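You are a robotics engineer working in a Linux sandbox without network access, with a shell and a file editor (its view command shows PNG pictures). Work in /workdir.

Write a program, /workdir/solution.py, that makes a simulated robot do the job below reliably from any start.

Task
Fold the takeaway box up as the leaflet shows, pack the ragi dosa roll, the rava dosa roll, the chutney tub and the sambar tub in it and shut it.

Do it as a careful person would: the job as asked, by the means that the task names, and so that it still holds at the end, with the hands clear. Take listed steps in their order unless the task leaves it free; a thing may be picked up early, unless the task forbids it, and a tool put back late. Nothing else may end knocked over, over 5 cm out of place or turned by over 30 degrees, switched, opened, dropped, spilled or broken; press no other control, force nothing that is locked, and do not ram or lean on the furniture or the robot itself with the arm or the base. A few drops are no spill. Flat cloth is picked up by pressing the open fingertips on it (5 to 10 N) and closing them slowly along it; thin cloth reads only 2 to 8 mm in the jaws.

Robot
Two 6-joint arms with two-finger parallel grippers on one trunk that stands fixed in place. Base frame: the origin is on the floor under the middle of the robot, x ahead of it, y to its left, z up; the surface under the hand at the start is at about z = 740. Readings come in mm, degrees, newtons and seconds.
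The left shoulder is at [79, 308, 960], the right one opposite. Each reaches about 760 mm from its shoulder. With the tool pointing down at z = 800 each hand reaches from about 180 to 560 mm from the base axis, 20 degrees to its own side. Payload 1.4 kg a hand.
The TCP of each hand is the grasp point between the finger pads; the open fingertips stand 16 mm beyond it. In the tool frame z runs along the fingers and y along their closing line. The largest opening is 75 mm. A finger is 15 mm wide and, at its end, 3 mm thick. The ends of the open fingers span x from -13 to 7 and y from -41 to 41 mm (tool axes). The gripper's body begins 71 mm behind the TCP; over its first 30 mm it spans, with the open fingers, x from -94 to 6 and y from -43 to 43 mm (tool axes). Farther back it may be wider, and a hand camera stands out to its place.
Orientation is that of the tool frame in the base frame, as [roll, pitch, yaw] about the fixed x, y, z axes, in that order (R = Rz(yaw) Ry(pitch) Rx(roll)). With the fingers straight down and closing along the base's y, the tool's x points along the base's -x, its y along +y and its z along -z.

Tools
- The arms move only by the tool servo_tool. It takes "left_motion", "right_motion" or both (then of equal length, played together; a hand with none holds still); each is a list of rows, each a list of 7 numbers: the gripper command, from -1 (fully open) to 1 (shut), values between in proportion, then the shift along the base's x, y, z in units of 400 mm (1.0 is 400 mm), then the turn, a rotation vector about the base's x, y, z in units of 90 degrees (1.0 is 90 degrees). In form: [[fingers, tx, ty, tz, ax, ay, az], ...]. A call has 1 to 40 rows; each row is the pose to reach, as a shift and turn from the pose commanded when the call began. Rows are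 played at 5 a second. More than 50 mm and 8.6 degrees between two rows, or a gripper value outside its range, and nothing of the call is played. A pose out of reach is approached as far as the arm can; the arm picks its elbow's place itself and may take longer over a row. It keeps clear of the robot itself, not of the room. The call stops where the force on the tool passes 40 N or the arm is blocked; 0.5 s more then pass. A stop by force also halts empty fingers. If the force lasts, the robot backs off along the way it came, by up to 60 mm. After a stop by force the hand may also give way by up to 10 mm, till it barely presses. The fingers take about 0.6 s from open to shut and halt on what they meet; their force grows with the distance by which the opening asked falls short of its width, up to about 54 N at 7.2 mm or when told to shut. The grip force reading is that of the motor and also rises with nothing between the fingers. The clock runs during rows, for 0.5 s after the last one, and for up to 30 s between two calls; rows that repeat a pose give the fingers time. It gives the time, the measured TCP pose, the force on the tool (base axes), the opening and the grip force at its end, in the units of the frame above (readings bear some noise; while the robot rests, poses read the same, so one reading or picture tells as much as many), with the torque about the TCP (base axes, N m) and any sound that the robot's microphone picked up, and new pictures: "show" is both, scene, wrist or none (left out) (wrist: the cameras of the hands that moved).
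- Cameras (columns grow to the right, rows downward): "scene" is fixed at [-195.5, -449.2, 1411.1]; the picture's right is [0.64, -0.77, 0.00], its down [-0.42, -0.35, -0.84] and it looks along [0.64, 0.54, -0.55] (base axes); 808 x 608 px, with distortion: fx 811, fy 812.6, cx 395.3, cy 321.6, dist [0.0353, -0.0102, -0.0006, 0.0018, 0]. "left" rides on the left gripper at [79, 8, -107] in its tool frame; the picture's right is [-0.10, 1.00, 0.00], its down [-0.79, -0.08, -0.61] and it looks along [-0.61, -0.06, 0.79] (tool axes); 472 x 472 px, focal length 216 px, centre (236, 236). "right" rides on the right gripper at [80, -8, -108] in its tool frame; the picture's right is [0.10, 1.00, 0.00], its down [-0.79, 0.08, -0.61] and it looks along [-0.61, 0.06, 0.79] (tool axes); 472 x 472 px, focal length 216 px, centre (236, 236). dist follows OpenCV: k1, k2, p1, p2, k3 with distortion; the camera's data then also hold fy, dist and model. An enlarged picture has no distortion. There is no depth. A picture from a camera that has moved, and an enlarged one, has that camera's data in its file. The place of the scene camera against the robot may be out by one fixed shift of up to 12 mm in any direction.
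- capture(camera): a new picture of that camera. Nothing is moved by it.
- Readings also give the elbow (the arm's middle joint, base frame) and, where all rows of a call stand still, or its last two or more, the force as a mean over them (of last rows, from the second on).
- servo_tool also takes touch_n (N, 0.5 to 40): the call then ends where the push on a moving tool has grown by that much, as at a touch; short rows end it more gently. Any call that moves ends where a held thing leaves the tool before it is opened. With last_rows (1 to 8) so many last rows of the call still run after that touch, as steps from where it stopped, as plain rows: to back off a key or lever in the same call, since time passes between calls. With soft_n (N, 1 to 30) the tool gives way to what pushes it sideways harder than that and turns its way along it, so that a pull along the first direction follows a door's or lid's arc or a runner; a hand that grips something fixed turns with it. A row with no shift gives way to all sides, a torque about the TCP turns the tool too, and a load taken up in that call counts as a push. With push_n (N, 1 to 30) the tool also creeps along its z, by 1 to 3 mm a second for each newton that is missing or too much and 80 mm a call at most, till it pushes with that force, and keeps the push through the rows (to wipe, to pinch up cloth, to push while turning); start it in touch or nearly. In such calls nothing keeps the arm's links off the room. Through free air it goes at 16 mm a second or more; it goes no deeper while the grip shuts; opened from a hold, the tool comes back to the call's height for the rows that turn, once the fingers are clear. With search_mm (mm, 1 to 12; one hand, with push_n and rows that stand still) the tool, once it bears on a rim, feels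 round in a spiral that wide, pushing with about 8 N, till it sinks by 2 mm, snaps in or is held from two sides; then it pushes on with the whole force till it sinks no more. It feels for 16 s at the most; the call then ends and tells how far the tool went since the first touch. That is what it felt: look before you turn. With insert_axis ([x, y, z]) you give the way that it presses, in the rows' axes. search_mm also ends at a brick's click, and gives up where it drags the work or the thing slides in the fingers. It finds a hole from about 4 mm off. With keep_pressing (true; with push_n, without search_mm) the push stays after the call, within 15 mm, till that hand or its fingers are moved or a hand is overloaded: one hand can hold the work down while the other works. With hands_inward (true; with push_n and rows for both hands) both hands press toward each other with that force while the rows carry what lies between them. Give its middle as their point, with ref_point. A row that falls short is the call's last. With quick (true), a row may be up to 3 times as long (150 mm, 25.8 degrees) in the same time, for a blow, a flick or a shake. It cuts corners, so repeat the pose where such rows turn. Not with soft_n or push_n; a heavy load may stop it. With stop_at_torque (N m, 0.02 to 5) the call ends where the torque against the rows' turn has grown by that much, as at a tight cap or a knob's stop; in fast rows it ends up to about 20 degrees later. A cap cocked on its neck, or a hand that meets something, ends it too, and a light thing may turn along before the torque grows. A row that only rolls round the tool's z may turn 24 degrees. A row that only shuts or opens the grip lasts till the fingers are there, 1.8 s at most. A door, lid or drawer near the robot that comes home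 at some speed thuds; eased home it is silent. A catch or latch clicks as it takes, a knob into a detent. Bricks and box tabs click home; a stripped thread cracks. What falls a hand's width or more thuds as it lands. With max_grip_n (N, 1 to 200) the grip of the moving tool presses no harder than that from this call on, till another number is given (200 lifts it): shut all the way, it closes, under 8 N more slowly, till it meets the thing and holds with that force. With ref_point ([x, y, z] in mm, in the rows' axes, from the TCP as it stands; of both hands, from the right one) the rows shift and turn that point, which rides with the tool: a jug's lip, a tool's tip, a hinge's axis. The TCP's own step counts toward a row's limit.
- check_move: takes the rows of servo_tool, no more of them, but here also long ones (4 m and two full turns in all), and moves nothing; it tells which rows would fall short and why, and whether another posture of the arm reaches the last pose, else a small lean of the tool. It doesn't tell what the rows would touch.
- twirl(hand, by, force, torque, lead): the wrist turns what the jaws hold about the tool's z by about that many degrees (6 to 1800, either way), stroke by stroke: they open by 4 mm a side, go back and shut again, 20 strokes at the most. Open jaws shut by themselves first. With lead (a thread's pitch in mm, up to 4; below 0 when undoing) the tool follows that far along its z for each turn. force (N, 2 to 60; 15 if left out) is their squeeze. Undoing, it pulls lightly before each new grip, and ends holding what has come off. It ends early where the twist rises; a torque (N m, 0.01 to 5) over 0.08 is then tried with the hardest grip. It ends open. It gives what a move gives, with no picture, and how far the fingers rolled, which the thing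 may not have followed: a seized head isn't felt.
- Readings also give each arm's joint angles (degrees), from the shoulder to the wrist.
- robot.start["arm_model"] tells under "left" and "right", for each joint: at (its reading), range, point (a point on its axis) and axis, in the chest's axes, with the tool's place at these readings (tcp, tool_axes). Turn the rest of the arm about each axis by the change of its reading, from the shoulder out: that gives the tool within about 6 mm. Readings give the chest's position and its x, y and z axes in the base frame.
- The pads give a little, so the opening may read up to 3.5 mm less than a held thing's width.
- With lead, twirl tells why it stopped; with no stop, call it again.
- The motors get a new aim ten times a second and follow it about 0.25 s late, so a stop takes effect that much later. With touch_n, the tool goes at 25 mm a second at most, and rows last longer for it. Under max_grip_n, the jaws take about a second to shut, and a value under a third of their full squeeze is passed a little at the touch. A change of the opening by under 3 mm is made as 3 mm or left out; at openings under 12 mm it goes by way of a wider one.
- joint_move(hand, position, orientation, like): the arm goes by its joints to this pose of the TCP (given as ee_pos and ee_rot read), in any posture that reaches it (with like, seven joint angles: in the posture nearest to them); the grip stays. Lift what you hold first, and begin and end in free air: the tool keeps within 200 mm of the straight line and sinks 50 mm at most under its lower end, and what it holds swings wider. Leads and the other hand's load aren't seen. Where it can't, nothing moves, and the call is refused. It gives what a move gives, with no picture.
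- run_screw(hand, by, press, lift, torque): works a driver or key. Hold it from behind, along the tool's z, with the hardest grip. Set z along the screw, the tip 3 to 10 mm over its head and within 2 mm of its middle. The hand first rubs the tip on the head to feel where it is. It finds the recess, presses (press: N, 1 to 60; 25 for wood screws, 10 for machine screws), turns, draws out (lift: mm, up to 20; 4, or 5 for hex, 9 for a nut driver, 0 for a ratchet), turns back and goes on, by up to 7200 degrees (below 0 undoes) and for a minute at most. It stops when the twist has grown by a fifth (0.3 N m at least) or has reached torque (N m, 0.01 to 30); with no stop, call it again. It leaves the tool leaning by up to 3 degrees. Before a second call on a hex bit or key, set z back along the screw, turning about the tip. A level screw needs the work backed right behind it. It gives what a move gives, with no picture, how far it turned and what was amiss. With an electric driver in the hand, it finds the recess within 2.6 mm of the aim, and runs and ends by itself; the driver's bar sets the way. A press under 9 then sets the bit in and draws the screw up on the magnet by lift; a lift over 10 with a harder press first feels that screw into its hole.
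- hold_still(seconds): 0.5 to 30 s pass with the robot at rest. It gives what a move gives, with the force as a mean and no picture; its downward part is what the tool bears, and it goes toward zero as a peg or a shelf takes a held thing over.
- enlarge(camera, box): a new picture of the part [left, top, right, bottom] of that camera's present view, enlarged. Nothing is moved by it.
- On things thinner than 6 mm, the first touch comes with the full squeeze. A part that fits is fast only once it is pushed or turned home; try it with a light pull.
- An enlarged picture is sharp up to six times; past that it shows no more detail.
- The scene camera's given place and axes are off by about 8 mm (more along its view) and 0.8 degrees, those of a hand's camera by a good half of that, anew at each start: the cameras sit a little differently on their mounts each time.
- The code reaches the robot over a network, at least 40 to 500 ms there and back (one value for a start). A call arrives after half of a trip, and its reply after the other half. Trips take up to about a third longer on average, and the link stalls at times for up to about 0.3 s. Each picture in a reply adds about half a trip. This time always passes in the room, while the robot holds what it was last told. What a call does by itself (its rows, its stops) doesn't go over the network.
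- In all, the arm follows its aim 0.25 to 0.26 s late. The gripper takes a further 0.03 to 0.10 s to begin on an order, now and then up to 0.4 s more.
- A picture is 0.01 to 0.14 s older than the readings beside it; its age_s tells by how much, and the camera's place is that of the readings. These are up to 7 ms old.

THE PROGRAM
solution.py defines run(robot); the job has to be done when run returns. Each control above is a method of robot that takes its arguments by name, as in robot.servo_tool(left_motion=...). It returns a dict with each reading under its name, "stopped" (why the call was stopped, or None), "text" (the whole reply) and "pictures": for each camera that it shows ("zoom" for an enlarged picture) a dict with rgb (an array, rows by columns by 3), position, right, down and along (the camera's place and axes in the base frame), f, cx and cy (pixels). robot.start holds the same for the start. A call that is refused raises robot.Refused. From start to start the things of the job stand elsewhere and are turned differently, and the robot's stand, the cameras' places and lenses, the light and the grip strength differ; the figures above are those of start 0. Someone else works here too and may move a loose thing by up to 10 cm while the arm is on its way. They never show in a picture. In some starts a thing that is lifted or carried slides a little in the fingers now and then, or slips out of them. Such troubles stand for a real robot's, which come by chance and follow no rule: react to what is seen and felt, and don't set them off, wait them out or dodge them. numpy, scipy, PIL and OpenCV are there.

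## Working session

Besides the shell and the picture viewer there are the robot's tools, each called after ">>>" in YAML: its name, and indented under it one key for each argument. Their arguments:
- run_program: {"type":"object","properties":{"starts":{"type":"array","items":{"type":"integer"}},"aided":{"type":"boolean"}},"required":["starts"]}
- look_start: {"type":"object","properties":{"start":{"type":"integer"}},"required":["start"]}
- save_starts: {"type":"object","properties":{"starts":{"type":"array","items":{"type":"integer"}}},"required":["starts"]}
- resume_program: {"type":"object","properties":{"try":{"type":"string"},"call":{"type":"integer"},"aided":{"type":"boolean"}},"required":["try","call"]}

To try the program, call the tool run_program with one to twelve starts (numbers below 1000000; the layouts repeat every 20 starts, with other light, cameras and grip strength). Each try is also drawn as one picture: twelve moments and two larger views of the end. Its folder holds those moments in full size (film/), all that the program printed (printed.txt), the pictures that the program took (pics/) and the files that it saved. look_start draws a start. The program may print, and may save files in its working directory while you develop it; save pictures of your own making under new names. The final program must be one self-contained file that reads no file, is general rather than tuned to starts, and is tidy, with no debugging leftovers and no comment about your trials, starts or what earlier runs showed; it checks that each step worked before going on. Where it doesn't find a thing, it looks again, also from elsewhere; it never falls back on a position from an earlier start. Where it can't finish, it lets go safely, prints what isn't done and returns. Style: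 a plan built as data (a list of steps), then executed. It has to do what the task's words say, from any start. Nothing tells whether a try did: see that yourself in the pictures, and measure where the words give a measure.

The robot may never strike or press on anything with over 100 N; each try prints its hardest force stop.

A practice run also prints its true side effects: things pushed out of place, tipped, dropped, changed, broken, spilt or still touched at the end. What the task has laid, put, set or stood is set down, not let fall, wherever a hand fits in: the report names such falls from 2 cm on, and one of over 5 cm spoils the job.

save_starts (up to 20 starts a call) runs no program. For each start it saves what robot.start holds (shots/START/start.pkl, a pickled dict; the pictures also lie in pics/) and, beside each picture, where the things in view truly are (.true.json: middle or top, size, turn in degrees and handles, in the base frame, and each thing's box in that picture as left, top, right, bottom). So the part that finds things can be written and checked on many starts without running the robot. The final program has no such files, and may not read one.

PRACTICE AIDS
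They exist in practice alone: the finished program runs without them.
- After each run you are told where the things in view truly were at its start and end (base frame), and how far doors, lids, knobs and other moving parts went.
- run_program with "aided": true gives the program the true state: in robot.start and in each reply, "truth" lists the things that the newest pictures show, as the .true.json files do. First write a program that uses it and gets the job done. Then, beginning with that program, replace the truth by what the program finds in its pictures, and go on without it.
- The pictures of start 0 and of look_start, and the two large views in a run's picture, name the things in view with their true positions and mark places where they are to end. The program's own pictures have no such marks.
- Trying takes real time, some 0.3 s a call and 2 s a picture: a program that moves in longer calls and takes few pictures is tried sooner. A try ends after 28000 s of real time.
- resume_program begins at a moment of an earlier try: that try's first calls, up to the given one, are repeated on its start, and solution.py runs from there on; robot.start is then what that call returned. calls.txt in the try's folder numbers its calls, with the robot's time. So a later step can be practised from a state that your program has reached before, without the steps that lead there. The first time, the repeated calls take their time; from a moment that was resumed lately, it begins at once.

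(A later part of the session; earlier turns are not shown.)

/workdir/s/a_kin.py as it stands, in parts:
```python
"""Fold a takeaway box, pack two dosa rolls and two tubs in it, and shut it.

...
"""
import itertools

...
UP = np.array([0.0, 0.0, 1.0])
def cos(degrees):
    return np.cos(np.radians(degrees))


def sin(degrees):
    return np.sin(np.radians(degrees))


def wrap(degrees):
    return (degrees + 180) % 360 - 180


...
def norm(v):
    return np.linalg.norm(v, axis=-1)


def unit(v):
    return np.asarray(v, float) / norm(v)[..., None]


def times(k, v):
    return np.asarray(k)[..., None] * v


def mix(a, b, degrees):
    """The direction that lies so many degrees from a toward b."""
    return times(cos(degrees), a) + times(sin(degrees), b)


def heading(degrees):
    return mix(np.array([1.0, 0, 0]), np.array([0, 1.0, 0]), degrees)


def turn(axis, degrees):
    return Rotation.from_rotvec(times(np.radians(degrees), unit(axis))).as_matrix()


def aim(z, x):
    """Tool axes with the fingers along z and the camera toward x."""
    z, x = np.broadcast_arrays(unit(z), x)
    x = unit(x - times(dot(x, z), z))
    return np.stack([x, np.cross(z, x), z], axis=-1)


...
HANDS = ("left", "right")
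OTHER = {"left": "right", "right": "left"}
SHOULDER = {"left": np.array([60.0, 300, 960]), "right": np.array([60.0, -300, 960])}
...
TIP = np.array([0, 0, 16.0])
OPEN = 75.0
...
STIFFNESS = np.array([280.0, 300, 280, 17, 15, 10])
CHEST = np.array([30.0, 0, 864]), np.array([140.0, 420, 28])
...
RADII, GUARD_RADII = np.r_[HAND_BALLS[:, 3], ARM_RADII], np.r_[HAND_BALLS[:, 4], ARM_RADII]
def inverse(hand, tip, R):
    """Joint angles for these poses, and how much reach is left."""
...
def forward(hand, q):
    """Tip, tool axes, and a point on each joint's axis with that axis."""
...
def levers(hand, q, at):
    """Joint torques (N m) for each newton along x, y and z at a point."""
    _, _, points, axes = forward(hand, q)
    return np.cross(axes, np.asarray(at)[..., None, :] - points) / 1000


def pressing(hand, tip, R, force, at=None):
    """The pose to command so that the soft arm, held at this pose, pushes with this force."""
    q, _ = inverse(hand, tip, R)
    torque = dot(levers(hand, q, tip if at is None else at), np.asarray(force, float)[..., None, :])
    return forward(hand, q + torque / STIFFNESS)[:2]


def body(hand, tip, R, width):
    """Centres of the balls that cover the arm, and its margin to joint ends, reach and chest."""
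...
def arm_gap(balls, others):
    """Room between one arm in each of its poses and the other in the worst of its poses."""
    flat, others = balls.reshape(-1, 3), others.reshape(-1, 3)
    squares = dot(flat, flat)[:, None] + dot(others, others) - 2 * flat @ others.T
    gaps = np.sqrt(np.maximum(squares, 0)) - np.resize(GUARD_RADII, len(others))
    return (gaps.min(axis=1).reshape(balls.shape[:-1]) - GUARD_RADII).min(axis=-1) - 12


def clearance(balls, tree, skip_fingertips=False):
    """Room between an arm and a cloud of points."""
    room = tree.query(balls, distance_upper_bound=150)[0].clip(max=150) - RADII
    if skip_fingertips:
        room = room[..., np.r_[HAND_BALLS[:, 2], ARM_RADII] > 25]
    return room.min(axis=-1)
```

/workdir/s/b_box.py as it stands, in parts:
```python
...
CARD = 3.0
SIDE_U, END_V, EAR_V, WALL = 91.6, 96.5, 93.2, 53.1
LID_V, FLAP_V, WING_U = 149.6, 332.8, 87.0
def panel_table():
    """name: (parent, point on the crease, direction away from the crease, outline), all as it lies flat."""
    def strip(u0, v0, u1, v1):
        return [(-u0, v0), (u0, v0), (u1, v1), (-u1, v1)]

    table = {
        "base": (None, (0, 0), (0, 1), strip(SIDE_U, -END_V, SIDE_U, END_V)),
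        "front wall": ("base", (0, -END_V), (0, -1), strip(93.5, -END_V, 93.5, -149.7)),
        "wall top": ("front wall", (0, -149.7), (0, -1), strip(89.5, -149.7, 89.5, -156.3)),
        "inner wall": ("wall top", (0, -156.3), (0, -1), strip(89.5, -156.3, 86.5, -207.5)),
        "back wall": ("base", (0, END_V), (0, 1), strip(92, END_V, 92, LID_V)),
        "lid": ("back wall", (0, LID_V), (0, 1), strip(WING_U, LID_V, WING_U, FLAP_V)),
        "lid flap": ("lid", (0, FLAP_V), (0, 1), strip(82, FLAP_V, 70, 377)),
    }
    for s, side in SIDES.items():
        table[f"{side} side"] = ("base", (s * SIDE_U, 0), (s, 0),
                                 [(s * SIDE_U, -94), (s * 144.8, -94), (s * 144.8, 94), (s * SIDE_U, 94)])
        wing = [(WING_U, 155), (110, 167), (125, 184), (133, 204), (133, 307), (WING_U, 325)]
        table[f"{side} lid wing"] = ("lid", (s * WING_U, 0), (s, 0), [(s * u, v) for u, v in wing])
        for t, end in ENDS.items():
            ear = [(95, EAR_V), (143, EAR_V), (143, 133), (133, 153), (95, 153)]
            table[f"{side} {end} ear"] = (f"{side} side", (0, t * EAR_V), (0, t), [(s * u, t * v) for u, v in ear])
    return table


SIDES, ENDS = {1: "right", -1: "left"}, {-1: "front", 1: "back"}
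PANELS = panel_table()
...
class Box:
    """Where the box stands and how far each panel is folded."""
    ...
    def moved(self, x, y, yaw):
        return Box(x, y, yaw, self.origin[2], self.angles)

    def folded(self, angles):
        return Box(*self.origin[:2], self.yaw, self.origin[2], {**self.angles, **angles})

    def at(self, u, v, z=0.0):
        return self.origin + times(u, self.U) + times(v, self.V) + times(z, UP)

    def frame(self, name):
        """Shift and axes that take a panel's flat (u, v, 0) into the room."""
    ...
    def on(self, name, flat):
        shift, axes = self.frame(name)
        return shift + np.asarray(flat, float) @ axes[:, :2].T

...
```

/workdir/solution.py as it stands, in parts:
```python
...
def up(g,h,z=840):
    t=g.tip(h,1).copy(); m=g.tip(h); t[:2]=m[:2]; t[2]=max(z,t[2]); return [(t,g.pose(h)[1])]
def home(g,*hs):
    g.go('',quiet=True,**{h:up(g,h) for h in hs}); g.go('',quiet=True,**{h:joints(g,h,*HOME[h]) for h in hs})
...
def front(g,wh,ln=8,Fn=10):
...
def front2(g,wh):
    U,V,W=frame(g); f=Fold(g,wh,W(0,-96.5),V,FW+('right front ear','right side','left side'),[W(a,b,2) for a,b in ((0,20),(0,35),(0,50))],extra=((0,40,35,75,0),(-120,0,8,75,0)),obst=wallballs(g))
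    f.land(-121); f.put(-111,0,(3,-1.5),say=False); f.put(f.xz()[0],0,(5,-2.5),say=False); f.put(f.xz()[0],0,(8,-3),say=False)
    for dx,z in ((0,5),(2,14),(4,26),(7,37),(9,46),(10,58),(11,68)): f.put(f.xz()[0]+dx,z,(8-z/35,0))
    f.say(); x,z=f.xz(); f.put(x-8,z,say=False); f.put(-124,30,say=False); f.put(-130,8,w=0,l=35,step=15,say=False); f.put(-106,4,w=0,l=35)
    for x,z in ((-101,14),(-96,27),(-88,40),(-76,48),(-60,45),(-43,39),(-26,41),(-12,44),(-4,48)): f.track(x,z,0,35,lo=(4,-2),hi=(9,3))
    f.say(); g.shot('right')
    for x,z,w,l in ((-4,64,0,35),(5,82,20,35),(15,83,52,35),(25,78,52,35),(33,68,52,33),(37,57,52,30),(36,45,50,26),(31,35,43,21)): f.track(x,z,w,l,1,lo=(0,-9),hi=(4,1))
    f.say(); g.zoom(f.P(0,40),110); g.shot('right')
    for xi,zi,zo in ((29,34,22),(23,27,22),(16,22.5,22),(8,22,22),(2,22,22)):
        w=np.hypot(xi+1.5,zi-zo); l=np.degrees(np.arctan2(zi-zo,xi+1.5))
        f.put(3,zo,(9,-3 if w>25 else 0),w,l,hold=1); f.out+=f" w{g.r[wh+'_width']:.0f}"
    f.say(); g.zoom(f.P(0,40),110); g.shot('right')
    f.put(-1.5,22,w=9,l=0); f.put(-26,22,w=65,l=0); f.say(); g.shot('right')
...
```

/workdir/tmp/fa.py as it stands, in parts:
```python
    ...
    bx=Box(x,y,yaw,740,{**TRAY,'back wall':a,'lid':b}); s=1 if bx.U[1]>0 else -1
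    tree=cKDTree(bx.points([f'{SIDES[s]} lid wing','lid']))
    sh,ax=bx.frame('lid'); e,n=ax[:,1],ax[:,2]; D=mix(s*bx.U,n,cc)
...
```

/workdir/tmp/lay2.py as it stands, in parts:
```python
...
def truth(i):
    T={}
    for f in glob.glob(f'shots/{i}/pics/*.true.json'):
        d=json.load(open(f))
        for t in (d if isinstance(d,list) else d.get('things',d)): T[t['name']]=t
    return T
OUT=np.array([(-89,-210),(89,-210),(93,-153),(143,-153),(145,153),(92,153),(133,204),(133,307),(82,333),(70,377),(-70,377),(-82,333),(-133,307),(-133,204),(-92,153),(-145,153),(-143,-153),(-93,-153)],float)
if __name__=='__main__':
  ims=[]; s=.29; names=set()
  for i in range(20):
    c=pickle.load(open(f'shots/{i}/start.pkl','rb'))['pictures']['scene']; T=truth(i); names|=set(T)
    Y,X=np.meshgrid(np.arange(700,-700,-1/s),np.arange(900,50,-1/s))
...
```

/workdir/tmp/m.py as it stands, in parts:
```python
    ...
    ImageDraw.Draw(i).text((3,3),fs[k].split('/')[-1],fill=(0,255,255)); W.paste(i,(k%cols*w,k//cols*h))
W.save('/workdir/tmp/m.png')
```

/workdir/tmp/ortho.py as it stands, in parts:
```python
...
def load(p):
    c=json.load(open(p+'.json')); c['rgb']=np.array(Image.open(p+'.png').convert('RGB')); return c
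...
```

```bash
cd /workdir; cat runs/039_start5/printed.txt | cut -c1-420 | head -24; cat runs/044_start5/printed.txt | cut -c1-600; cat runs/045_start5/printed.txt | cut -c1-400; sed -n '/^def run/,$p' runs/045_start5/solution.py; python - <<'E'
import pickle
L=pickle.load(open('runs/045_start5/log.pkl','rb')); print([k for k in L[-1][2]]); print([ (l[2].get('heard')) for l in L if l[2].get('heard')])
import glob,re,collections
C=collections.Counter()
for f in glob.glob('runs/*/printed.txt'):
    for l in open(f):
        if '!!' in l: C[re.sub(r'[\d.]+','#',l.strip())[:110]]+=1
for k,v in C.most_common(14): print(v,k)
E
```

```text
margin 55
 |-56,1 F4,-2:0 |-47,-0 F5,-3:0 |-42,-1 F12,-3:0 |-41,3 F13,3:2 |-41,10 F14,4:9 |-40,16 F14,5:17 |-35,27 F13,2:30 [0. 0.]
 |-44,1 F3,0:9 |-40,2 F12,-0:11 |-38,11 F14,2:21 |-31,23 F14,1:36 |-22,36 F9,1:55 |1,42 F6,1:82 |13,45 F4,0:99 |18,42 F4,-1:106 |27,36 F4,-2:120 [1. 0.]
 |37,33 F4,-2:134 |41,29 F5,-6:140 |44,24 F6,-15:146 |47,15 F4,-18:158 |48,13 F4,-19:161 [ 1. -1.]
rest lbe=-39 rfe=-42 rs=92 [1. 0.]
shifted [387.  27.] 178.0 rbe=-42 rfe=-42
right back ear right 1 m16 -45..67 w2 29 69 rest lfe=-39 rbe=29 rfe=-42 [ 0. -1.]
right back ear right -1 m52 32..161 w2 94 162 rest lfe=-39 rfe=-42 [ 0. -3.]
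left back ear right 1 m27 -45..161 w2 13 83 149 151 rest lfe=-39 rfe=-42 [1. 0.]
right front ear left 1 m22 -45..57 w2 27 57 rest lfe=-39 rfe=17 [-1.  0.]
right front ear left -1 m60 26..161 w2 85 155 160 rest lfe=-39 rfe=86 [-1.  0.]
left front ear left 1 m34 -45..161 w2 26 96 149 rest lfe=80 rfe=86 [1. 1.]
lbe=83 lfe=80 rfe=86
lfe=80 rfe=86
margin 72
lift t=457 r:[296.2  55.8 791.3] e[-0.8 -0.8 -2.7] F[ 1.  3. -2.] w2 box[393  28 755],-179,3 lbe=83 lfe=80 ls=88 rbe=85 rfe=86 rs=87
[391.0, 210.0, 761.0] [392.0, 151.0, 759.0]
 |-135,-1 F1,-2:0/-0/-0/86/91/88 |-100,4 F0,-0:0/-0/-0/86/87/88 |-93,8 F0,1:3/1/1/86/87/88 |-87,16 F1,0:6/3/3/86/87/88 [  2. -11.]
 |-75,22 F4,-0:12/10/9/86/88/88 |-56,24 F4,-1:12/24/14/86/88/88 |-48,22 F9,-3:12/28/16/86/88/88 |-35,27 F10,-2:27/23/11/86/88/88 |-17,39 F4,-0:52/11/6/86/88/85 |-14,41 F4,-0:56/11/6/86/88/85 |-6,44 F3,1:65/11/6/87/88/84 |-2,47 F3,2:70/11/6/88/88/84 [  1. -12.]
 |-3,62 F1,3:74/11/6/88/88/84 |5,81 F1,2:80/13/6/89/88/84 |16,85 F2,-1:86/15/8/89/88/84 |26,80 F4,-3:90/21/11/90/88/84 |37,71 F4,-5:91/45/17/96/88/84 |42,61 F5,-8:91/71/17/97/87/86 |45,48 F-0,-7:91/87/25/94/89/89 |38,40 F-2,-9:89/98/34/91/90/90 [  1. -12.]
  !!  501 stopped in row 2 (left hand): the held thing left the tool; the commanded pose i
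 |16,22 F2,-5:89/97/37/90/90/90 w36 |15,23 F0,0:89/97/50/90/90/90 w29 |16,18 F3,-6:89/97/56/90/90/90 w29 |16,11 F3,-5:89/97/59/90/90/90 w29 |17,11 F3,-5:89/97/59/90/90/90 w29 [  1. -12.]
  !!  508 stopped in row 3 (left hand): the held thing left the tool; the commanded pose i
 |15,12 F0,0:89/87/77/90/90/90 w22 g15 |16,12 F2,-1:89/73/99/90/90/90 w15 g11 |13,12 F2,-1:90/73/108/90/89/88 w9 g58 |13,12 F2,-1:90/73/108/90/89/88 w9 g58 [  1. -10.]
 |14,12 F0,1:90/76/102/90/89/89 [  1. -10.]
margin 85
  ## heard: click, click
["left joints allow a turn about the tool's z of: [150.0, -90.0]", 'heard: click, click', 'stops so far: 1, the hardest at 42 N']
["left joints allow a turn about the tool's z of: [70.0, -90.0]", 'stops so far: 1, the hardest at 42 N']
["left joints allow a turn about the tool's z of: [60.0, -90.0]", 'stops so far: 1, the hardest at 42 N']
["left joints allow a turn about the tool's z of: [60.0, -90.0]", 'stops so far: 1, the hardest at 42 N']
 |-4,14 F-1,-0:90/77/102 |-4,73 F-1,2:90/78/102 |6,74 F-1,1:90/78/101 |6,57 F-1,-2:90/78/101 |5,56 F-1,-3:90/81/98 |5,55 F-1,-10:90/81/98 |5,54 F-0,-18:90/83/96 |4,51 F-0,-22:90/87/92 |6,79 F-1,2:90/88/92 [0. 0.]
fw=90 iw=92 lbe=82 rbe=85 rfe=90 wt=88
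def run(robot):
    g=Rig(robot); wh='left'
    U,V,W=frame(g); f=Fold2(g,wh,W(0,-96.5),V,FW,((0,22,0,20,0),)); f.A=f.A*np.sign(g.pose(wh)[1][:,0]@f.A)
    f.put(-6,14,w=30,l=0); f.put(-6,75,w=30,l=0);  f.put(3,75,w=0,l=0); f.put(3,56,w=0,l=0)
    for F in (5,12,20,26):
        f.put(3,f.xz()[1],(0,-F),w=0,l=0,hold=2); print([l for l in g.r['text'].split('\n') if not l.startswith(('left_','right_','chest','truth','t:'))][:4])
    f.put(3,80,w=0,l=0); f.say()
    g.go('',quiet=True,right=[(g.tip('right')+UP*40,)]); home(g,'left','right'); g.zoom(W(0,0,30),200); g.shot('left'); print(g.angles())
['stopped', 't', 'left_ee_pos', 'left_ee_rot', 'left_wrist_force', 'left_ft_torque', 'left_width', 'left_finger_force', 'left_joint angles', 'left_elbow', 'right_ee_pos', 'right_ee_rot', 'right_wrist_force', 'right_ft_torque', 'right_width', 'right_finger_force', 'right_joint angles', 'right_elbow', "left joints allow a turn about the tool's z of", "right joints allow a turn about the tool's z of", 'chest position', 'chest axes', 'stops so far', 'truth']
['click, click']
33 !!  # stopped in row # (left hand): the force on the tool passed its limit at # N (th
28 !!  #  right(row #: joint # at its end (# is at the shoulder); short by
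10 !!  #  right(row #: the arm would meet the other arm; short by # mm an
7 !!  # stopped in row # (right hand): the force on the tool passed its limit at # N (t
4 !!  # stopped in row # (left hand): the held thing left the tool; the commanded pose i
4 !!  #  left (row #: joint # at its end (# is at the shoulder); short by
2 !!  #  left (row #: the arm would meet the other arm; short by # mm an
2 !!  # stopped in row # (left hand): the arm was blocked (hand on the other arm); the c
2 !!  # stopped in row # (left hand): the force on the tool passed its limit at # N (th right(row #: the arm wou
1 !!  #  right(row #: the arm would meet the robot's body; short by # mm
1 !!  # stopped in row # (right hand): the held thing left the tool; the commanded pose
1 !!  # stopped in row # (left hand): the arm was blocked (hand on something outside); t
1 !!  # stopped in row # (right hand): the arm was blocked (hand on the other arm); the
1 !!  # stopped in row # (left hand): the force on the tool passed its limit at # N (t
```

```bash
cd /workdir; cat > s/c_arms.py <<'E'

# ------------------------------------------------------------------ motion

FLEX = 0.25  # share of a joint's lag by which the link beyond it bends unseen
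ROW_MM, ROW_DEGREES, ROWS_A_CALL = 44.0, 7.5, 22
PARKED = {hand: (np.array([290.0, 400 * s, 900]), aim(-UP, heading(180))) for hand, s in zip(HANDS, (1, -1))}


class Trouble(Exception):
    """A step did not go as planned."""


def pushing(hand, tip, R, force, at=None):
    return pressing(hand, tip, R, np.asarray(force, float) * (1 + FLEX), at)


def angle_between(R0, R1):
    return np.degrees(np.arccos(np.clip((np.sum(R0 * R1, axis=(-1, -2)) - 1) / 2, -1, 1)))


class Arms:
    """Moves the hands and tells where they are and what they feel."""

    def __init__(self, robot):
        self.robot, self.reading = robot, robot.start
        self.sent = {hand: self.read(hand) for hand in HANDS}
        self.jaws = {hand: self.width(hand) for hand in HANDS}
        self.sounds = []

    def read(self, hand):
        R = Rotation.from_euler("xyz", self.reading[hand + "_ee_rot"], degrees=True).as_matrix()
        return self.reading[hand + "_ee_pos"] + R @ TIP, R

    def width(self, hand):
        return float(np.clip(self.reading[hand + "_width"], 0, OPEN))

    def lag(self, hand):
        q = inverse(hand, *self.read(hand))[0]
        return q, inverse(hand, *self.sent[hand])[0] - q

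    def pose(self, hand):
        q, lag = self.lag(hand)
        return forward(hand, q - FLEX * lag)[:2]

    def force(self, hand, at):
        """The force with which a hand pushes at a point, from how far its joints lag."""
        q, lag = self.lag(hand)
        weight = np.array([1, 1, 1, 5, 5, 5])
        return np.linalg.lstsq(levers(hand, q, at) * weight[:, None], lag * STIFFNESS * weight, rcond=None)[0]

    def balls(self, hand):
        return body(hand, *self.sent[hand], self.jaws[hand])[0]

    def move(self, paths, step=ROW_MM, rest=0, carrying=False, **options):
        """Play each hand's list of (tip, axes, opening) together; what is left out stays as it is."""
        rows = {hand: [] for hand in paths}
        last = {hand: (*self.sent[hand], self.jaws[hand]) for hand in paths}
        for i in range(max(map(len, paths.values()))):
            goals = {hand: tuple(old if new is None else new for old, new in
                                 itertools.zip_longest(last[hand], path[min(i, len(path) - 1)]))
                     for hand, path in paths.items()}
            count = int(max(max(norm(goals[hand][0] - last[hand][0]) / step,
                                angle_between(goals[hand][1], last[hand][1]) / ROW_DEGREES) for hand in paths)) + 1
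            for hand, (tip, R, width) in goals.items():
                tip0, R0, _ = last[hand]
                swing = Rotation.from_matrix(R @ R0.T).as_rotvec()
                rows[hand] += [(tip0 + (tip - tip0) * k, Rotation.from_rotvec(swing * k).as_matrix() @ R0, width)
                               for k in np.arange(1, count + 1) / count]
            last = goals
        rows = {hand: way + way[-1:] * rest for hand, way in rows.items()}
        for first in range(0, len(next(iter(rows.values()))), ROWS_A_CALL):
            self.play({hand: way[first:first + ROWS_A_CALL] for hand, way in rows.items()}, step, carrying, options)

    def play(self, rows, step, carrying, options):
        motions = {}
        for hand, way in rows.items():
            tip0, R0 = self.sent[hand]
            motions[hand + "_motion"] = [
                [1 - 2 * width / OPEN, *((tip - tip0 - (R - R0) @ TIP) / 400),
                 *(Rotation.from_matrix(R @ R0.T).as_rotvec() / (np.pi / 2))] for tip, R, width in way]
        try:
            self.reading = self.robot.servo_tool(**motions, **options)
        except self.robot.Refused as refusal:
            raise Trouble(f"a move was refused: {refusal}")
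        self.sounds += [self.reading["heard"]] if self.reading.get("heard") else []
        stopped = self.reading["stopped"]
        short = [hand for hand in rows if hand + " hand out of reach" in self.reading["text"]]
        for hand, way in rows.items():
            self.sent[hand] = self.read(hand) if stopped or hand in short else way[-1][:2]
            self.jaws[hand] = way[-1][2]
        if stopped and "left the tool" in stopped and not carrying:
            row = int(re.search(r"row (\d+)", stopped).group(1))
            self.move({hand: way[min(row, len(way)) - 1:] for hand, way in rows.items()}, step, 0, carrying, **options)
        elif stopped or short:
            raise Trouble(stopped or f"the {short[0]} hand fell short")

    def go(self, hand, *path, **options):
        self.move({hand: path}, **options)

    def travel(self, hand, tip, R, width, tree, level, load=0.0):
        """Go through free air, round whatever is in the way; a load hangs so far below the tips."""
        wide = max(width, self.width(hand))
        other = self.balls(OTHER[hand])

        def room(q):
            tips, axes = forward(hand, q)[:2]
            balls, margin = body(hand, tips, axes, wide)
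            below = np.minimum((balls[..., 2] - RADII).min(axis=-1), tips[..., 2] - load) - level
            free = np.minimum(clearance(balls, tree), below)
            if load:
                free = np.minimum(free, tree.query(tips)[0] - load)
            return np.stack([margin * 4, arm_gap(balls, other) * 2, free], axis=-1)

        def line(stops, count):
            return np.concatenate([np.linspace(a, b, count) for a, b in zip(stops, stops[1:])])

        start, goal = inverse(hand, *self.sent[hand])[0], inverse(hand, tip, R)[0]
        needed = np.minimum(room(np.array([start, goal])).min(axis=0) - 2, 15)
        random = np.random.default_rng(0)
        routes = [[start, goal]]
        for spread_ in (0.1, 0.2, 0.35, 0.6):
            for shares in [(0.5,), (0.25,), (0.75,), (0.2, 0.8)] * 15:
                detour = random.normal(0, spread_, 6) + spread_ * np.array([0, -0.7, -0.4, 0, 0, 0])
                routes.append([start, *(start + (goal - start) * k + detour for k in shares), goal])
        route = next((r for r in routes if (room(line(r, 25)) >= needed).all()), None)
        if route is None:
            raise Trouble(f"the {hand} hand has no free way")
        tips, axes = forward(hand, line(route, 150))[:2]
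        rows = np.cumsum(np.maximum(norm(np.diff(tips, axis=0)) / ROW_MM,
                                    angle_between(axes[1:], axes[:-1]) / ROW_DEGREES)) * 1.15
        picks = np.searchsorted(rows, np.arange(1, rows[-1]))
        self.go(hand, *((tips[i], axes[i], width) for i in picks), (tip, R, width), carrying=bool(load))

E
sed -i 's/^import itertools/import itertools\nimport re/' s/a_kin.py
grep -n -i "refused" -r runs/0*/printed.txt | head -3; python - <<'E'
import pickle
s=pickle.load(open('/workdir/shots/5/start.pkl','rb')); print(s['text'][:200]); print(type(s['left_ee_pos'])); print({k:(v if k!='rgb' else v.shape) for k,v in s['pictures']['left'].items()}); print({k:(v if k!='rgb' else v.shape) for k,v in s['pictures']['scene'].items()})
E
sed -n 1,400p runs/048_start5/printed.txt | grep '!!' | head -3 | cut -c1-300
```

```text
runs/002_start17/printed.txt:1:['Refused', 'start']
t: 0.0
left_ee_pos: [276.5, 438.3, 1013.1]
left_ee_rot: [179.4, -0.1, -179.9]
left_wrist_force: [0.2, 0.8, -0.3]
left_ft_torque: [0.03, 0.03, 0.02]
left_width: 74.9
left_finger_force: 0.0
left_joint a
<class 'list'>
{'position': array([ 197.7,  444.3, 1121.8]), 'right': array([0.096 , 0.9953, 0.0104]), 'down': array([ 0.7876, -0.0824,  0.6106]), 'along': array([ 0.6087, -0.0504, -0.7919]), 'f': 215.7, 'cx': 236.0, 'cy': 236.0, 'age_s': 0.105, 'rgb': (472, 472, 3)}
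{'position': array([  75.1,  511.1, 1656.9]), 'right': array([-0.8128, -0.5826,  0.    ]), 'down': array([-0.4662,  0.6504, -0.5998]), 'along': array([ 0.3494, -0.4875, -0.8002]), 'f': 650.9, 'cx': 395.3, 'cy': 321.6, 'fy': 652.1, 'dist': array([ 0.0353, -0.0102, -0.0006,  0.0018,  0.    ]), 'model': 'radial', 'age_s': 0.117, 'rgb': (608, 808, 3)}
  !!  665  right(row 2: the arm would meet the other arm; short by 3.0 mm an
  !!  687 stopped in row 2 (left hand): the arm was blocked (hand on something outside); t
  !!  689  left (row 3: the arm would meet the other arm; short by 4.0 mm an
```

```bash
cd /workdir; cat > s/e_cell.py <<'E'

# ------------------------------------------------------------ the workplace

GOOD = 14.0  # margin with which a planned move counts as safe


def fan(leans, azimuths=range(0, 360, 30), cameras=range(0, 360, 30)):
    """Tool axes that point down, or lean from that, in every direction."""
    ways = [(0, 0)] * (0 in leans) + [(lean, a) for lean in leans if lean for a in azimuths]
    lean, azimuth, camera = np.array([(*way, c) for way in ways for c in cameras], float).T
    return aim(mix(-UP, heading(azimuth), lean), heading(camera)), lean


class Cell:
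    """The robot, and what it knows of the table before it."""

    def __init__(self, robot):
        self.arms, self.eyes = Arms(robot), Eyes(robot)
        self.box, self.level = None, TABLE
        self.things, self.packed = {}, {}
        self.fixtures, self.table_edge = np.array([[2000.0, 0, 0]]), 0.0

    def clutter(self, without=None):
        """Points on all that is not the box."""
        return np.vstack([self.fixtures] + [thing.points() for name, thing in self.things.items() if name != without])

    def tree(self, box=None, without=()):
        box_points = [] if box is None else [box.points(without)]
        return cKDTree(np.vstack([self.clutter()] + box_points))

    def travel(self, hand, tip, R, width):
        self.arms.travel(hand, tip, R, width, self.tree(self.box), self.level)

    def park(self, *hands):
        for hand in hands or HANDS:
            if norm(self.arms.sent[hand][0] - PARKED[hand][0]) > 5:
                self.travel(hand, *PARKED[hand], self.arms.jaws[hand])

    def view(self, hand, target, distance=290.0):
        """Bring a hand's camera to where it sees a point well; False if there is no such place."""
        R, lean = fan((10, 20, 30, 40, 50), range(0, 360, 20), range(90, 271, 30))
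        sight = mix(R[..., 2], -R[..., 0], 12)
        tips = target - distance * sight - R @ (CAMERA - TIP)
        balls, margin = body(hand, tips, R, OPEN)
        room = np.minimum(arm_gap(balls, self.arms.balls(OTHER[hand])), clearance(balls, self.tree(self.box)) - 10)
        margin = np.minimum(np.minimum(margin, room), tips[:, 2] - self.level - 60)
        wanted = mix(-UP, unit((target - SHOULDER[hand]) * [0.4, 1, 0]), 28)
        best = np.argmax(np.minimum(margin, 20) - 30 * norm(sight - wanted) - 6 * np.abs(R[:, 1, 0]))
        if margin[best] > 5:
            self.travel(hand, tips[best], R[best], OPEN)
        return margin[best] > 5

    def free(self, box, poses):
        """Room round the box at each of these (x, y, yaw), and whether the table bears it there."""
        local = (box.points()[::5] - box.origin) @ np.column_stack([box.U, box.V, UP])
        x, y, yaw = np.asarray(poses, float).T
        points = (np.stack([x, y, np.full_like(x, self.level)], axis=-1)[:, None] + times(local[:, 2], UP)
                  + local[:, :1] * heading(yaw)[:, None] + local[:, 1:2] * heading(yaw + 90)[:, None])
        room = self.tree().query(points, distance_upper_bound=100)[0].min(axis=1)
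        chest = norm(np.maximum(np.abs(points - CHEST[0]) - CHEST[1], 0)).min(axis=1)
        borne = x - SIDE_U * np.abs(cos(yaw)) - END_V * np.abs(sin(yaw)) - self.table_edge + 30
        return np.minimum(np.minimum(room, chest), borne)


def judge(hand, tips, R, widths, forces, tree):
    """Balls that a hand sweeps in a piece of work, as it is and as it is commanded, and its least margin."""
    balls, margin = body(hand, tips, R, widths)
    aimed, aimed_margin = body(hand, *pushing(hand, tips, R, forces), widths)
    least = min(margin.min(), aimed_margin.min() + 8, clearance(balls, tree).min() * 2)
    return np.concatenate([balls, aimed]), least


class Hold:
    """One hand's shut fingers pressing the box to the table while the other works."""
    AXES, LEANS = fan((0, 15, 28, 40))

    def __init__(self, cell, box, hand, spots, work, weight, push=0 * UP):
        self.cell, self.hand, self.weight = cell, hand, weight
        tips = np.repeat(box.at(*np.transpose(spots), CARD), len(self.AXES), axis=0)
        R = np.tile(self.AXES, (len(spots), 1, 1))
        cost = np.tile(self.LEANS, len(spots)) * 0.15 + np.repeat(np.arange(len(spots)), len(self.AXES))
        balls, margin = body(hand, tips, R, 0)
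        self.margin = -100.0
        keep = margin > 0
        if not keep.any():
            return
        tips, R, cost, balls, margin = tips[keep], R[keep], cost[keep], balls[keep], margin[keep]
        aimed_tips, aimed_R = pushing(hand, tips, R, -weight * UP - push)
        aimed, aimed_margin = body(hand, aimed_tips, aimed_R, 0)
        tree = cell.tree(box, without=("base",))
        for lift in (45, 90):
            margin = np.minimum(margin, body(hand, tips + UP * lift, R, 0)[1] + 10)
        margin = np.minimum.reduce([margin + 10, aimed_margin + 15] + [
            2 * clearance(balls + UP * lift, tree, skip_fingertips=True) for lift in (0, 30, 60, 90)])
        keep = np.argsort(-margin)[:max(1, np.sum(margin > 4))]
        margin = np.minimum.reduce([margin[keep], arm_gap(balls[keep], work) + 10, arm_gap(aimed[keep], work) + 10])
        best = np.argmax(np.minimum(margin, 32) - cost[keep] - 0.12 * norm(aimed_tips - tips)[keep])
        self.margin, self.tip, self.R = margin[best], tips[keep[best]], R[keep[best]]

    def against(self, push):
        """The row that holds the box against the other hand's push."""
        force = -self.weight * UP - 0.6 * push * [1, 1, 0]
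        return pushing(self.hand, self.cell.arms.pose(self.hand)[0], self.R, force)

    def down(self):
        cell, hand = self.cell, self.hand
        cell.travel(hand, self.tip + UP * 90, self.R, 0)
        cell.confirm(hand)
        cell.arms.go(hand, (self.tip + UP * 40,), (self.tip + UP * 8,), step=20)
        cell.arms.go(hand, pushing(hand, self.tip - UP * 2, self.R, -5 * UP), step=5, rest=1)
        cell.arms.go(hand, self.against(0 * UP), step=8)

    def off(self):
        tip = self.cell.arms.pose(self.hand)[0]
        self.cell.arms.go(self.hand, (tip, self.R), (tip + UP * 10,), (tip + UP * 90,), step=16)


class Lane:
    """The upright plane across a crease, in which a hand pushes a panel over: x runs inward, z up."""

    def __init__(self, cell, hand, crease, inward, camera):
        self.cell, self.hand, self.crease, self.inward = cell, hand, crease, inward
        self.camera, self.hold = camera, None

    def point(self, x, z):
        return self.crease + times(x, self.inward) + times(z, UP)

    def pose(self, x, z, lean, width, finger=-1):
        """The hand's pose with its outer (-1) or inner (1) finger at a point."""
        R = aim(mix(-UP, self.inward, lean), self.camera * np.cross(self.inward, UP))
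        return self.point(x, z) - times(finger * width / 2, mix(self.inward, UP, lean)), R

    def judge(self, rows, tree):
        """Rate rows of (x, z, lean, opening, push inward, push up)."""
        x, z, lean, width, push, lift = np.array(rows, float).T
        return judge(self.hand, *self.pose(x, z, lean, width), width, times(push, self.inward) + times(lift, UP), tree)

    def finger(self, finger=-1):
        tip, R = self.cell.arms.pose(self.hand)
        return tip + finger * R[:, 1] * np.sign(R[:, 1] @ self.inward) * self.cell.arms.width(self.hand) / 2

    def where(self, finger=-1):
        offset = self.finger(finger) - self.crease
        return np.array([offset @ self.inward, offset[2]])

    def felt(self, finger=-1):
        force = self.cell.arms.force(self.hand, self.finger(finger))
        return np.array([force @ self.inward, force[2]])

    def put(self, x, z, lean, width, force=(0, 0), finger=-1, step=9, rest=0):
        force = self.inward * force[0] + UP * force[1]
        paths = {self.hand: [(*pushing(self.hand, *self.pose(x, z, lean, width, finger), force, self.point(x, z)), width)]}
        if self.hold:
            paths[self.hold.hand] = [self.hold.against(force)]
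        self.cell.arms.move(paths, step, rest)
        trace(self, finger)

    def track(self, x, z, lean, width, least, most, finger=-1, rest=0):
        """Go to a point, making up for the force met so far, within bounds."""
        self.put(x, z, lean, width, np.clip(self.felt(finger), least, most), finger, rest=rest)

    def feel_table(self, x, lean, width):
        """Lower the outer finger to the table, and count heights from there."""
        self.put(x, 18, lean, width, step=20)
        for depth in (4, 8, 12):
            self.put(x, -depth, lean, width, rest=1)
            if self.where()[1] > 1.5 - depth:
                break
        self.crease = self.crease + UP * self.where()[1]


class WallGrip:
    """A hand gripping a standing wall, to shift or tilt the box by it."""

    def __init__(self, cell, box, hands, walls, motion, work=None):
        """motion: the turns and shifts, as (R, t), that the box is to go through."""
        self.cell, self.margin, best = cell, -100.0, -1e9
        turns, shifts = map(np.array, zip(*motion))
        for wall, along in walls:
            _, crease, away, _ = PANELS[wall]
            flat = np.add(crease, np.multiply(away, 28)) + along * np.abs(away[::-1])
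            tip = box.on(wall, flat) if wall != "front wall" else box.at(along, -EAR_V, 27)
            line = box.U * away[1] - box.V * away[0]
            tree = cell.tree(box, without=(wall, "wall top", "inner wall") if wall == "front wall" else (wall,))
            for hand, camera, lean in itertools.product(hands, (1, -1), (0, 15, -15, 30, -30)):
                R = aim(mix(-UP, line, lean), camera * line)
                before, margin = body(hand, tip - np.outer((0, 30, 65), R[:, 2]), R * np.ones((3, 1, 1)), 44)
                balls, on_way = body(hand, turns @ tip + shifts, turns @ R, 10)
                after = body(hand, turns[-1] @ (tip - 60 * R[:, 2]) + shifts[-1], turns[-1] @ R, 30)[1]
                margin = min(margin.min(), on_way.min(), after)
                if margin < 0:
                    continue
                others = body(OTHER[hand], *PARKED[OTHER[hand]], OPEN)[0] if work is None else work
                margin = min(margin + 5, arm_gap(balls, others).min() + 10, 2 * clearance(before, tree).min() + 10)
                score = min(margin, 30) - 0.25 * abs(lean) - 0.02 * abs(along)
                if score > best:
                    best, self.margin, self.hand, self.tip, self.R, self.box = score, margin, hand, tip, R, box
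                    self.thickness = 9 if wall == "front wall" else CARD

    def take(self):
        cell, hand = self.cell, self.hand
        cell.travel(hand, self.tip - 65 * self.R[:, 2], self.R, 44)
        cell.confirm(hand)
        shift, spin = self.box.change_to(cell.box)
        self.tip, self.R = spin @ self.tip + shift, spin @ self.R
        cell.arms.go(hand, (self.tip - 50 * self.R[:, 2], self.R), (self.tip,), step=25)
        cell.arms.go(hand, (None, None, 0), rest=3)
        if not 0.8 < cell.arms.width(hand) < self.thickness + 4:
            raise Trouble("the wall is not in the jaws")

    def let_go(self):
        tip, R = self.cell.arms.sent[self.hand]
        self.cell.arms.go(self.hand, (tip, R, 32), rest=2)
        self.cell.arms.go(self.hand, (tip - 65 * R[:, 2],), step=25)

E
cat >> s/b_box.py <<'E'
    def change_to(self, other):
        """Shift and turn that take points on this box to the same points on the other."""
        spin = turn(UP, other.yaw - self.yaw)
        return other.origin - spin @ self.origin, spin

E
cat > s/f_ops.py <<'E'

# ----------------------------------------------------------- moving the box

def glide(box, goal):
    """Evenly spaced (x, y, yaw) from where the box stands to a goal."""
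    change = np.array([*(goal[:2] - box.origin[:2]), wrap(goal[2] - box.yaw)])
    count = int(max(norm(change[:2]) / 18, abs(change[2]) / 5)) + 2
    return np.array([*box.origin[:2], box.yaw]) + np.linspace(0, 1, count)[:, None] * change


class Carry:
    """Slide the box over the table by one of its standing walls."""

    def __init__(self, cell, box, goal):
        self.cell, self.goal = cell, goal
        walls = [(f"{side} side", v) for side in SIDES.values() for v in (0, -35, 35) if box.angles[f"{side} side"] > 65]
        if box.angles["inner wall"] > 80:
            walls += [("front wall", u) for u in (0, -35, 35)]
        motion = [box.change_to(box.moved(*pose))[::-1] for pose in glide(box, goal)]
        self.grip = WallGrip(cell, box, HANDS, walls, motion)
        self.margin = self.grip.margin

    def run(self):
        cell, grip = self.cell, self.grip
        grip.take()
        changes = [cell.box.change_to(cell.box.moved(*pose)) for pose in glide(cell.box, self.goal)]
        cell.arms.go(grip.hand, *((spin @ grip.tip + shift + UP, spin @ grip.R) for shift, spin in changes), rest=1)
        cell.box = cell.box.moved(*self.goal)
        grip.let_go()


class Drag:
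    """Slide the flat blank over the table under the fingertips; it cannot be turned this way."""
    WEIGHT = 12.0

    def __init__(self, cell, box, goal):
        self.cell, self.shift = cell, np.array([*(goal[:2] - box.origin[:2]), 0])
        self.tip = box.at(0, 60, CARD)
        R, lean = fan((0, 15, 28))
        options = []
        for hand in HANDS:
            margin = np.minimum.reduce([body(hand, self.tip + offset + UP * z, R, 0)[1]
                                        for offset in (0, self.shift) for z in (-10, 90)])
            score = np.minimum(margin, 40) - 0.5 * lean
            options.append((score.max(), margin[np.argmax(score)], hand, R[np.argmax(score)]))
        _, self.margin, self.hand, self.R = max(options, key=lambda option: option[0])

    def run(self):
        cell, arms, hand = self.cell, self.cell.arms, self.hand
        cell.travel(hand, self.tip + UP * 90, self.R, 0)
        cell.confirm(hand)
        arms.go(hand, (self.tip + UP * 8,), step=20)
        arms.go(hand, pushing(hand, self.tip - UP * 2, self.R, -5 * UP), step=5, rest=1)
        start = arms.pose(hand)[0]
        force = self.WEIGHT * (0.45 * unit(self.shift) - UP)
        shares = np.linspace(0, 1, int(norm(self.shift) / 14) + 2)
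        arms.go(hand, pushing(hand, start, self.R, -self.WEIGHT * UP),
                *(pushing(hand, start + self.shift * k, self.R, force) for k in shares), step=15, rest=1)
        end = arms.pose(hand)[0]
        cell.box = cell.box.moved(*(cell.box.origin + end - start)[:2], cell.box.yaw)
        arms.go(hand, (end, self.R), (end + UP * 10,), (end + UP * 90,), step=16)


def arrange(cell, plan, wanted):
    """Plan a piece of work, after bringing the box as near to a wanted (x, y, yaw) as suits it."""
    for attempt in range(4):
        box = cell.box
        flat = max(box.angles["left side"], box.angles["right side"]) < 65
        here = np.array([*box.origin[:2], box.yaw])
        yaws = [box.yaw] if flat else wanted[2] + np.arange(-40, 41, 10)
        poses = np.array(list(itertools.product(wanted[0] + np.arange(-80, 121, 20),
                                                wanted[1] + np.arange(-240, 241, 20), yaws)))
        room = cell.free(box, poses)
        least = min(15, cell.free(box, [here])[0] - 2)
        poses = np.vstack([here, poses[room > max(least, 8)]])
        cost = np.hypot(norm((poses - wanted)[:, :2] * [1.5, 1]), 3 * wrap(poses[:, 2] - wanted[2]))
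        cost[0] -= 60 + 100 * attempt
        best = (0, None, None)
        for index in np.argsort(cost)[:160]:
            work = plan(box.moved(*poses[index]))
            margin, shift = work.margin + (4 if index == 0 else 0), None
            if index and margin > best[0]:
                if cell.free(box, glide(box, poses[index])).min() < min(least, 6):
                    continue
                shift = (Drag if flat else Carry)(cell, box, poses[index])
                margin = min(margin, shift.margin + 6)
            if margin > best[0]:
                best = (margin, work, shift)
            if margin >= GOOD:
                break
        _, work, shift = best
        note("arrange", type(work).__name__, here, best[0], shift and poses[index])
        if work is None:
            break
        cell.park()
        if shift is None:
            return work
        shift.run()
        cell.survey()
    raise Trouble("there is no place for the box where the hands can do this")


# ----------------------------------------------------------------- folding

class SideFold:
    """Pry a side wall off the table by its edge and press it right over, so that it springs back upright."""
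    KEY_ROWS = [(-62, 90, 8, OPEN, 0, 0), (-62, 0, 8, OPEN, 0, 0), (-52, 0, 8, OPEN, 15, 0), (-30, 35, 8, OPEN, 9, 0),
                (0, 45, 8, 40, 6, 0), (46, 15, 8, 25, 4, -20)]

    def __init__(self, cell, box, s):
        self.cell, self.s, self.name, self.margin = cell, s, f"{SIDES[s]} side", -100.0
        tree, options = cell.tree(), []
        for hand, v, camera in itertools.product(HANDS, (0, -25, 25, -50, 50), (1, -1)):
            lane = Lane(cell, hand, box.at(s * SIDE_U, v), -s * box.U, camera)
            work, margin = lane.judge(self.KEY_ROWS, tree)
            on_table = lane.point(-75, 0)[0] - cell.table_edge
            options.append((min(margin, on_table + 10), v, lane, work))
        for margin, v, lane, work in sorted(options, key=lambda option: -min(option[0], 40))[:6]:
            if margin <= max(self.margin, 0):
                continue
            holder = OTHER[lane.hand]
            toward = np.sign((SHOULDER[holder] - box.origin) @ box.V)
            spots = [(s * u, v + toward * dv) for u, dv in ((0, 30), (0, 42), (-12, 42), (0, 54)) if abs(v + toward * dv) < 85]
            hold = Hold(cell, box, holder, spots, work, 20, lane.inward * 8)
            if min(margin, hold.margin) > self.margin:
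                self.margin, self.lane, self.hold, self.v = min(margin, hold.margin), lane, hold, v
            if self.margin > 28:
                break

    def lift(self, start, angles, push, below):
        """Press the pad on the wall's edge and carry that up by friction; False if it slips off."""
        lane = self.lane
        height = max(WALL * sin(start) - below, 0)
        lane.put(-WALL * cos(start), height, 8, OPEN, (3, -1.5 * (start == 0)))
        for share in (0.55, 1):
            lane.put(lane.where()[0], height, 8, OPEN, (push * share, -3 * (start == 0)))
        first = lane.where()[0]
        if first > 14 - WALL * cos(start):
            return False
        for before, angle in zip([start, *angles], angles):
            lane.put(lane.where()[0] + WALL * (cos(before) - cos(angle)), WALL * sin(angle) - below, 8, OPEN, (push, 0))
            if lane.where()[0] > first + WALL * (cos(start) - cos(angle)) + 10:
                return False
        return True

    def back_off(self):
        x, z = self.lane.where()
        self.lane.put(x - 2, z + 1, 8, OPEN)
        self.lane.put(-67, max(z - 10, 12), 8, OPEN, step=14)

    def run(self):
        cell, lane = self.cell, self.lane
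        self.hold.down()
        cell.travel(lane.hand, *lane.pose(-62, 90, 8, OPEN), OPEN)
        cell.confirm(lane.hand)
        lane.crease, lane.inward, lane.hold = cell.box.at(self.s * SIDE_U, self.v), -self.s * cell.box.U, self.hold
        lane.feel_table(-63, 8, OPEN)
        angle = cell.box.angles[self.name]
        if angle < 7:
            lifted = self.lift(0, (6, 14, 23, 33), 15, 0)
            self.back_off()
            if not lifted:
                raise Trouble("the finger slipped off the wall's edge")
            angle = 10
            lane.put(-66, 2, 8, OPEN)
        if angle < 40 and not self.lift(angle, [a for a in (25, 40) if a > angle], 14, 8):
            self.back_off()
            raise Trouble("the finger slipped off the wall's edge")
        for a in (55, 75, 95, 112, 126):
            lane.track(-44 * cos(a) - 1.5, 44 * sin(a), 8, OPEN if a < 80 else 40, (0, -4), (9, 2))
        for x, z in ((36, 33), (43, 26), (46, 19), (46, 14), (46, 14)):
            lane.track(x, z, 8, 25, (2, -20), (4, 0))
        for a in (150, 125, 105, 88):
            lane.put(-45 * cos(a) - 3, 45 * sin(a) + 2, 8, 25)
        lane.put(-12, 46, 8, 45)
        lane.put(-12, 90, 8, 45, step=25)
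        self.hold.off()
        cell.box = cell.box.folded({self.name: 90, **{f"{SIDES[self.s]} {end} ear": -40 for end in ENDS.values()}})


class GripFold:
    """Grip a panel, turn it far over its crease, bring it back to square and let go."""

    def __init__(self, cell, box, name, goal, grips, schedules, spots, weight):
        """grips: (point, tool axes) on the flat panel; schedules: how the other creases move meanwhile."""
        self.cell, self.name, self.margin = cell, name, -100.0
        start, clutter, options = box.angles[name], cell.tree(), []
        for schedule, ahead in itertools.product(schedules, (0, 14)):
            angles = np.r_[np.arange(start + ahead, goal - 4, 8), goal]
            states = [{other: np.interp(k, np.linspace(0, 1, len(values) + 1), [box.angles[other], *values])
                       for other, values in schedule.items()} | {name: angle}
                      for angle, k in zip(angles, np.linspace(0, 1, len(angles)))]
            frames = [box.folded(state).frame(name) for state in states]
            for hand, grip in itertools.product(HANDS, grips):
                tips, R = self.poses(frames, grip)
                balls, margin = body(hand, tips, R, CARD)
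                before, ready = body(hand, tips[0] - np.outer((0, 50), R[0, :, 2]), R[[0, 0]], 48)
                margin = np.minimum.accumulate(np.minimum(margin + 8, 2 * clearance(balls, clutter)))
                count = np.sum(margin > GOOD)
                if ready.min() > 4 and count > 1 and angles[count - 1] > min(start + 70, goal - 1):
                    least = min(margin[count - 1], ready.min() + 10)
                    score = angles[count - 1] + min(least, 30) - 0.3 * ahead
                    options.append((score, least, hand, grip, states[:count], np.concatenate([balls[:count:2], before])))
        for _, margin, hand, grip, states, work in sorted(options, key=lambda option: -option[0])[:5]:
            hold = Hold(cell, box, OTHER[hand], spots, work, weight)
            if min(margin, hold.margin) > self.margin:
                self.margin, self.hand, self.grip, self.states, self.hold = min(margin, hold.margin), hand, grip, states, hold
            if self.margin >= GOOD:
                break

    @staticmethod
    def poses(frames, grip):
        shifts, axes = map(np.array, zip(*frames))
        return shifts + axes[..., :2] @ grip[0], axes @ grip[1]

    def way(self, states):
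        return list(zip(*self.poses([self.cell.box.folded(state).frame(self.name) for state in states], self.grip)))

    def run(self):
        cell, arms, hand, name = self.cell, self.cell.arms, self.hand, self.name
        self.hold.down()
        tip, R = self.way(self.states[:1])[0]
        cell.travel(hand, tip - 50 * R[:, 2], R, 48)
        cell.confirm(hand)
        way = self.way(self.states)
        arms.go(hand, way[0], step=20)
        arms.go(hand, (None, None, 0), rest=3)
        if not 0.8 < arms.width(hand) < 7:
            raise Trouble(f"the {name} is not in the jaws")
        note(name, hand, self.states[0], self.states[-1], self.margin, cell.angles())
        arms.go(hand, *way, step=15, rest=8)
        note("  top", arms.width(hand), cell.angles())
        top = self.states[-1][name]
        settled = max(0.62 * (top - 12), self.states[0][name])
        back = [state for state in self.states[::-1] if state[name] > settled + 3]
        back.append({**(back or self.states)[-1], name: settled})
        way = self.way(back)
        arms.go(hand, *way, step=15)
        arms.go(hand, (None, None, 30), rest=3)
        tip, R = way[-1]
        arms.go(hand, (tip - 55 * R[:, 2],), step=20)
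        self.hold.off()
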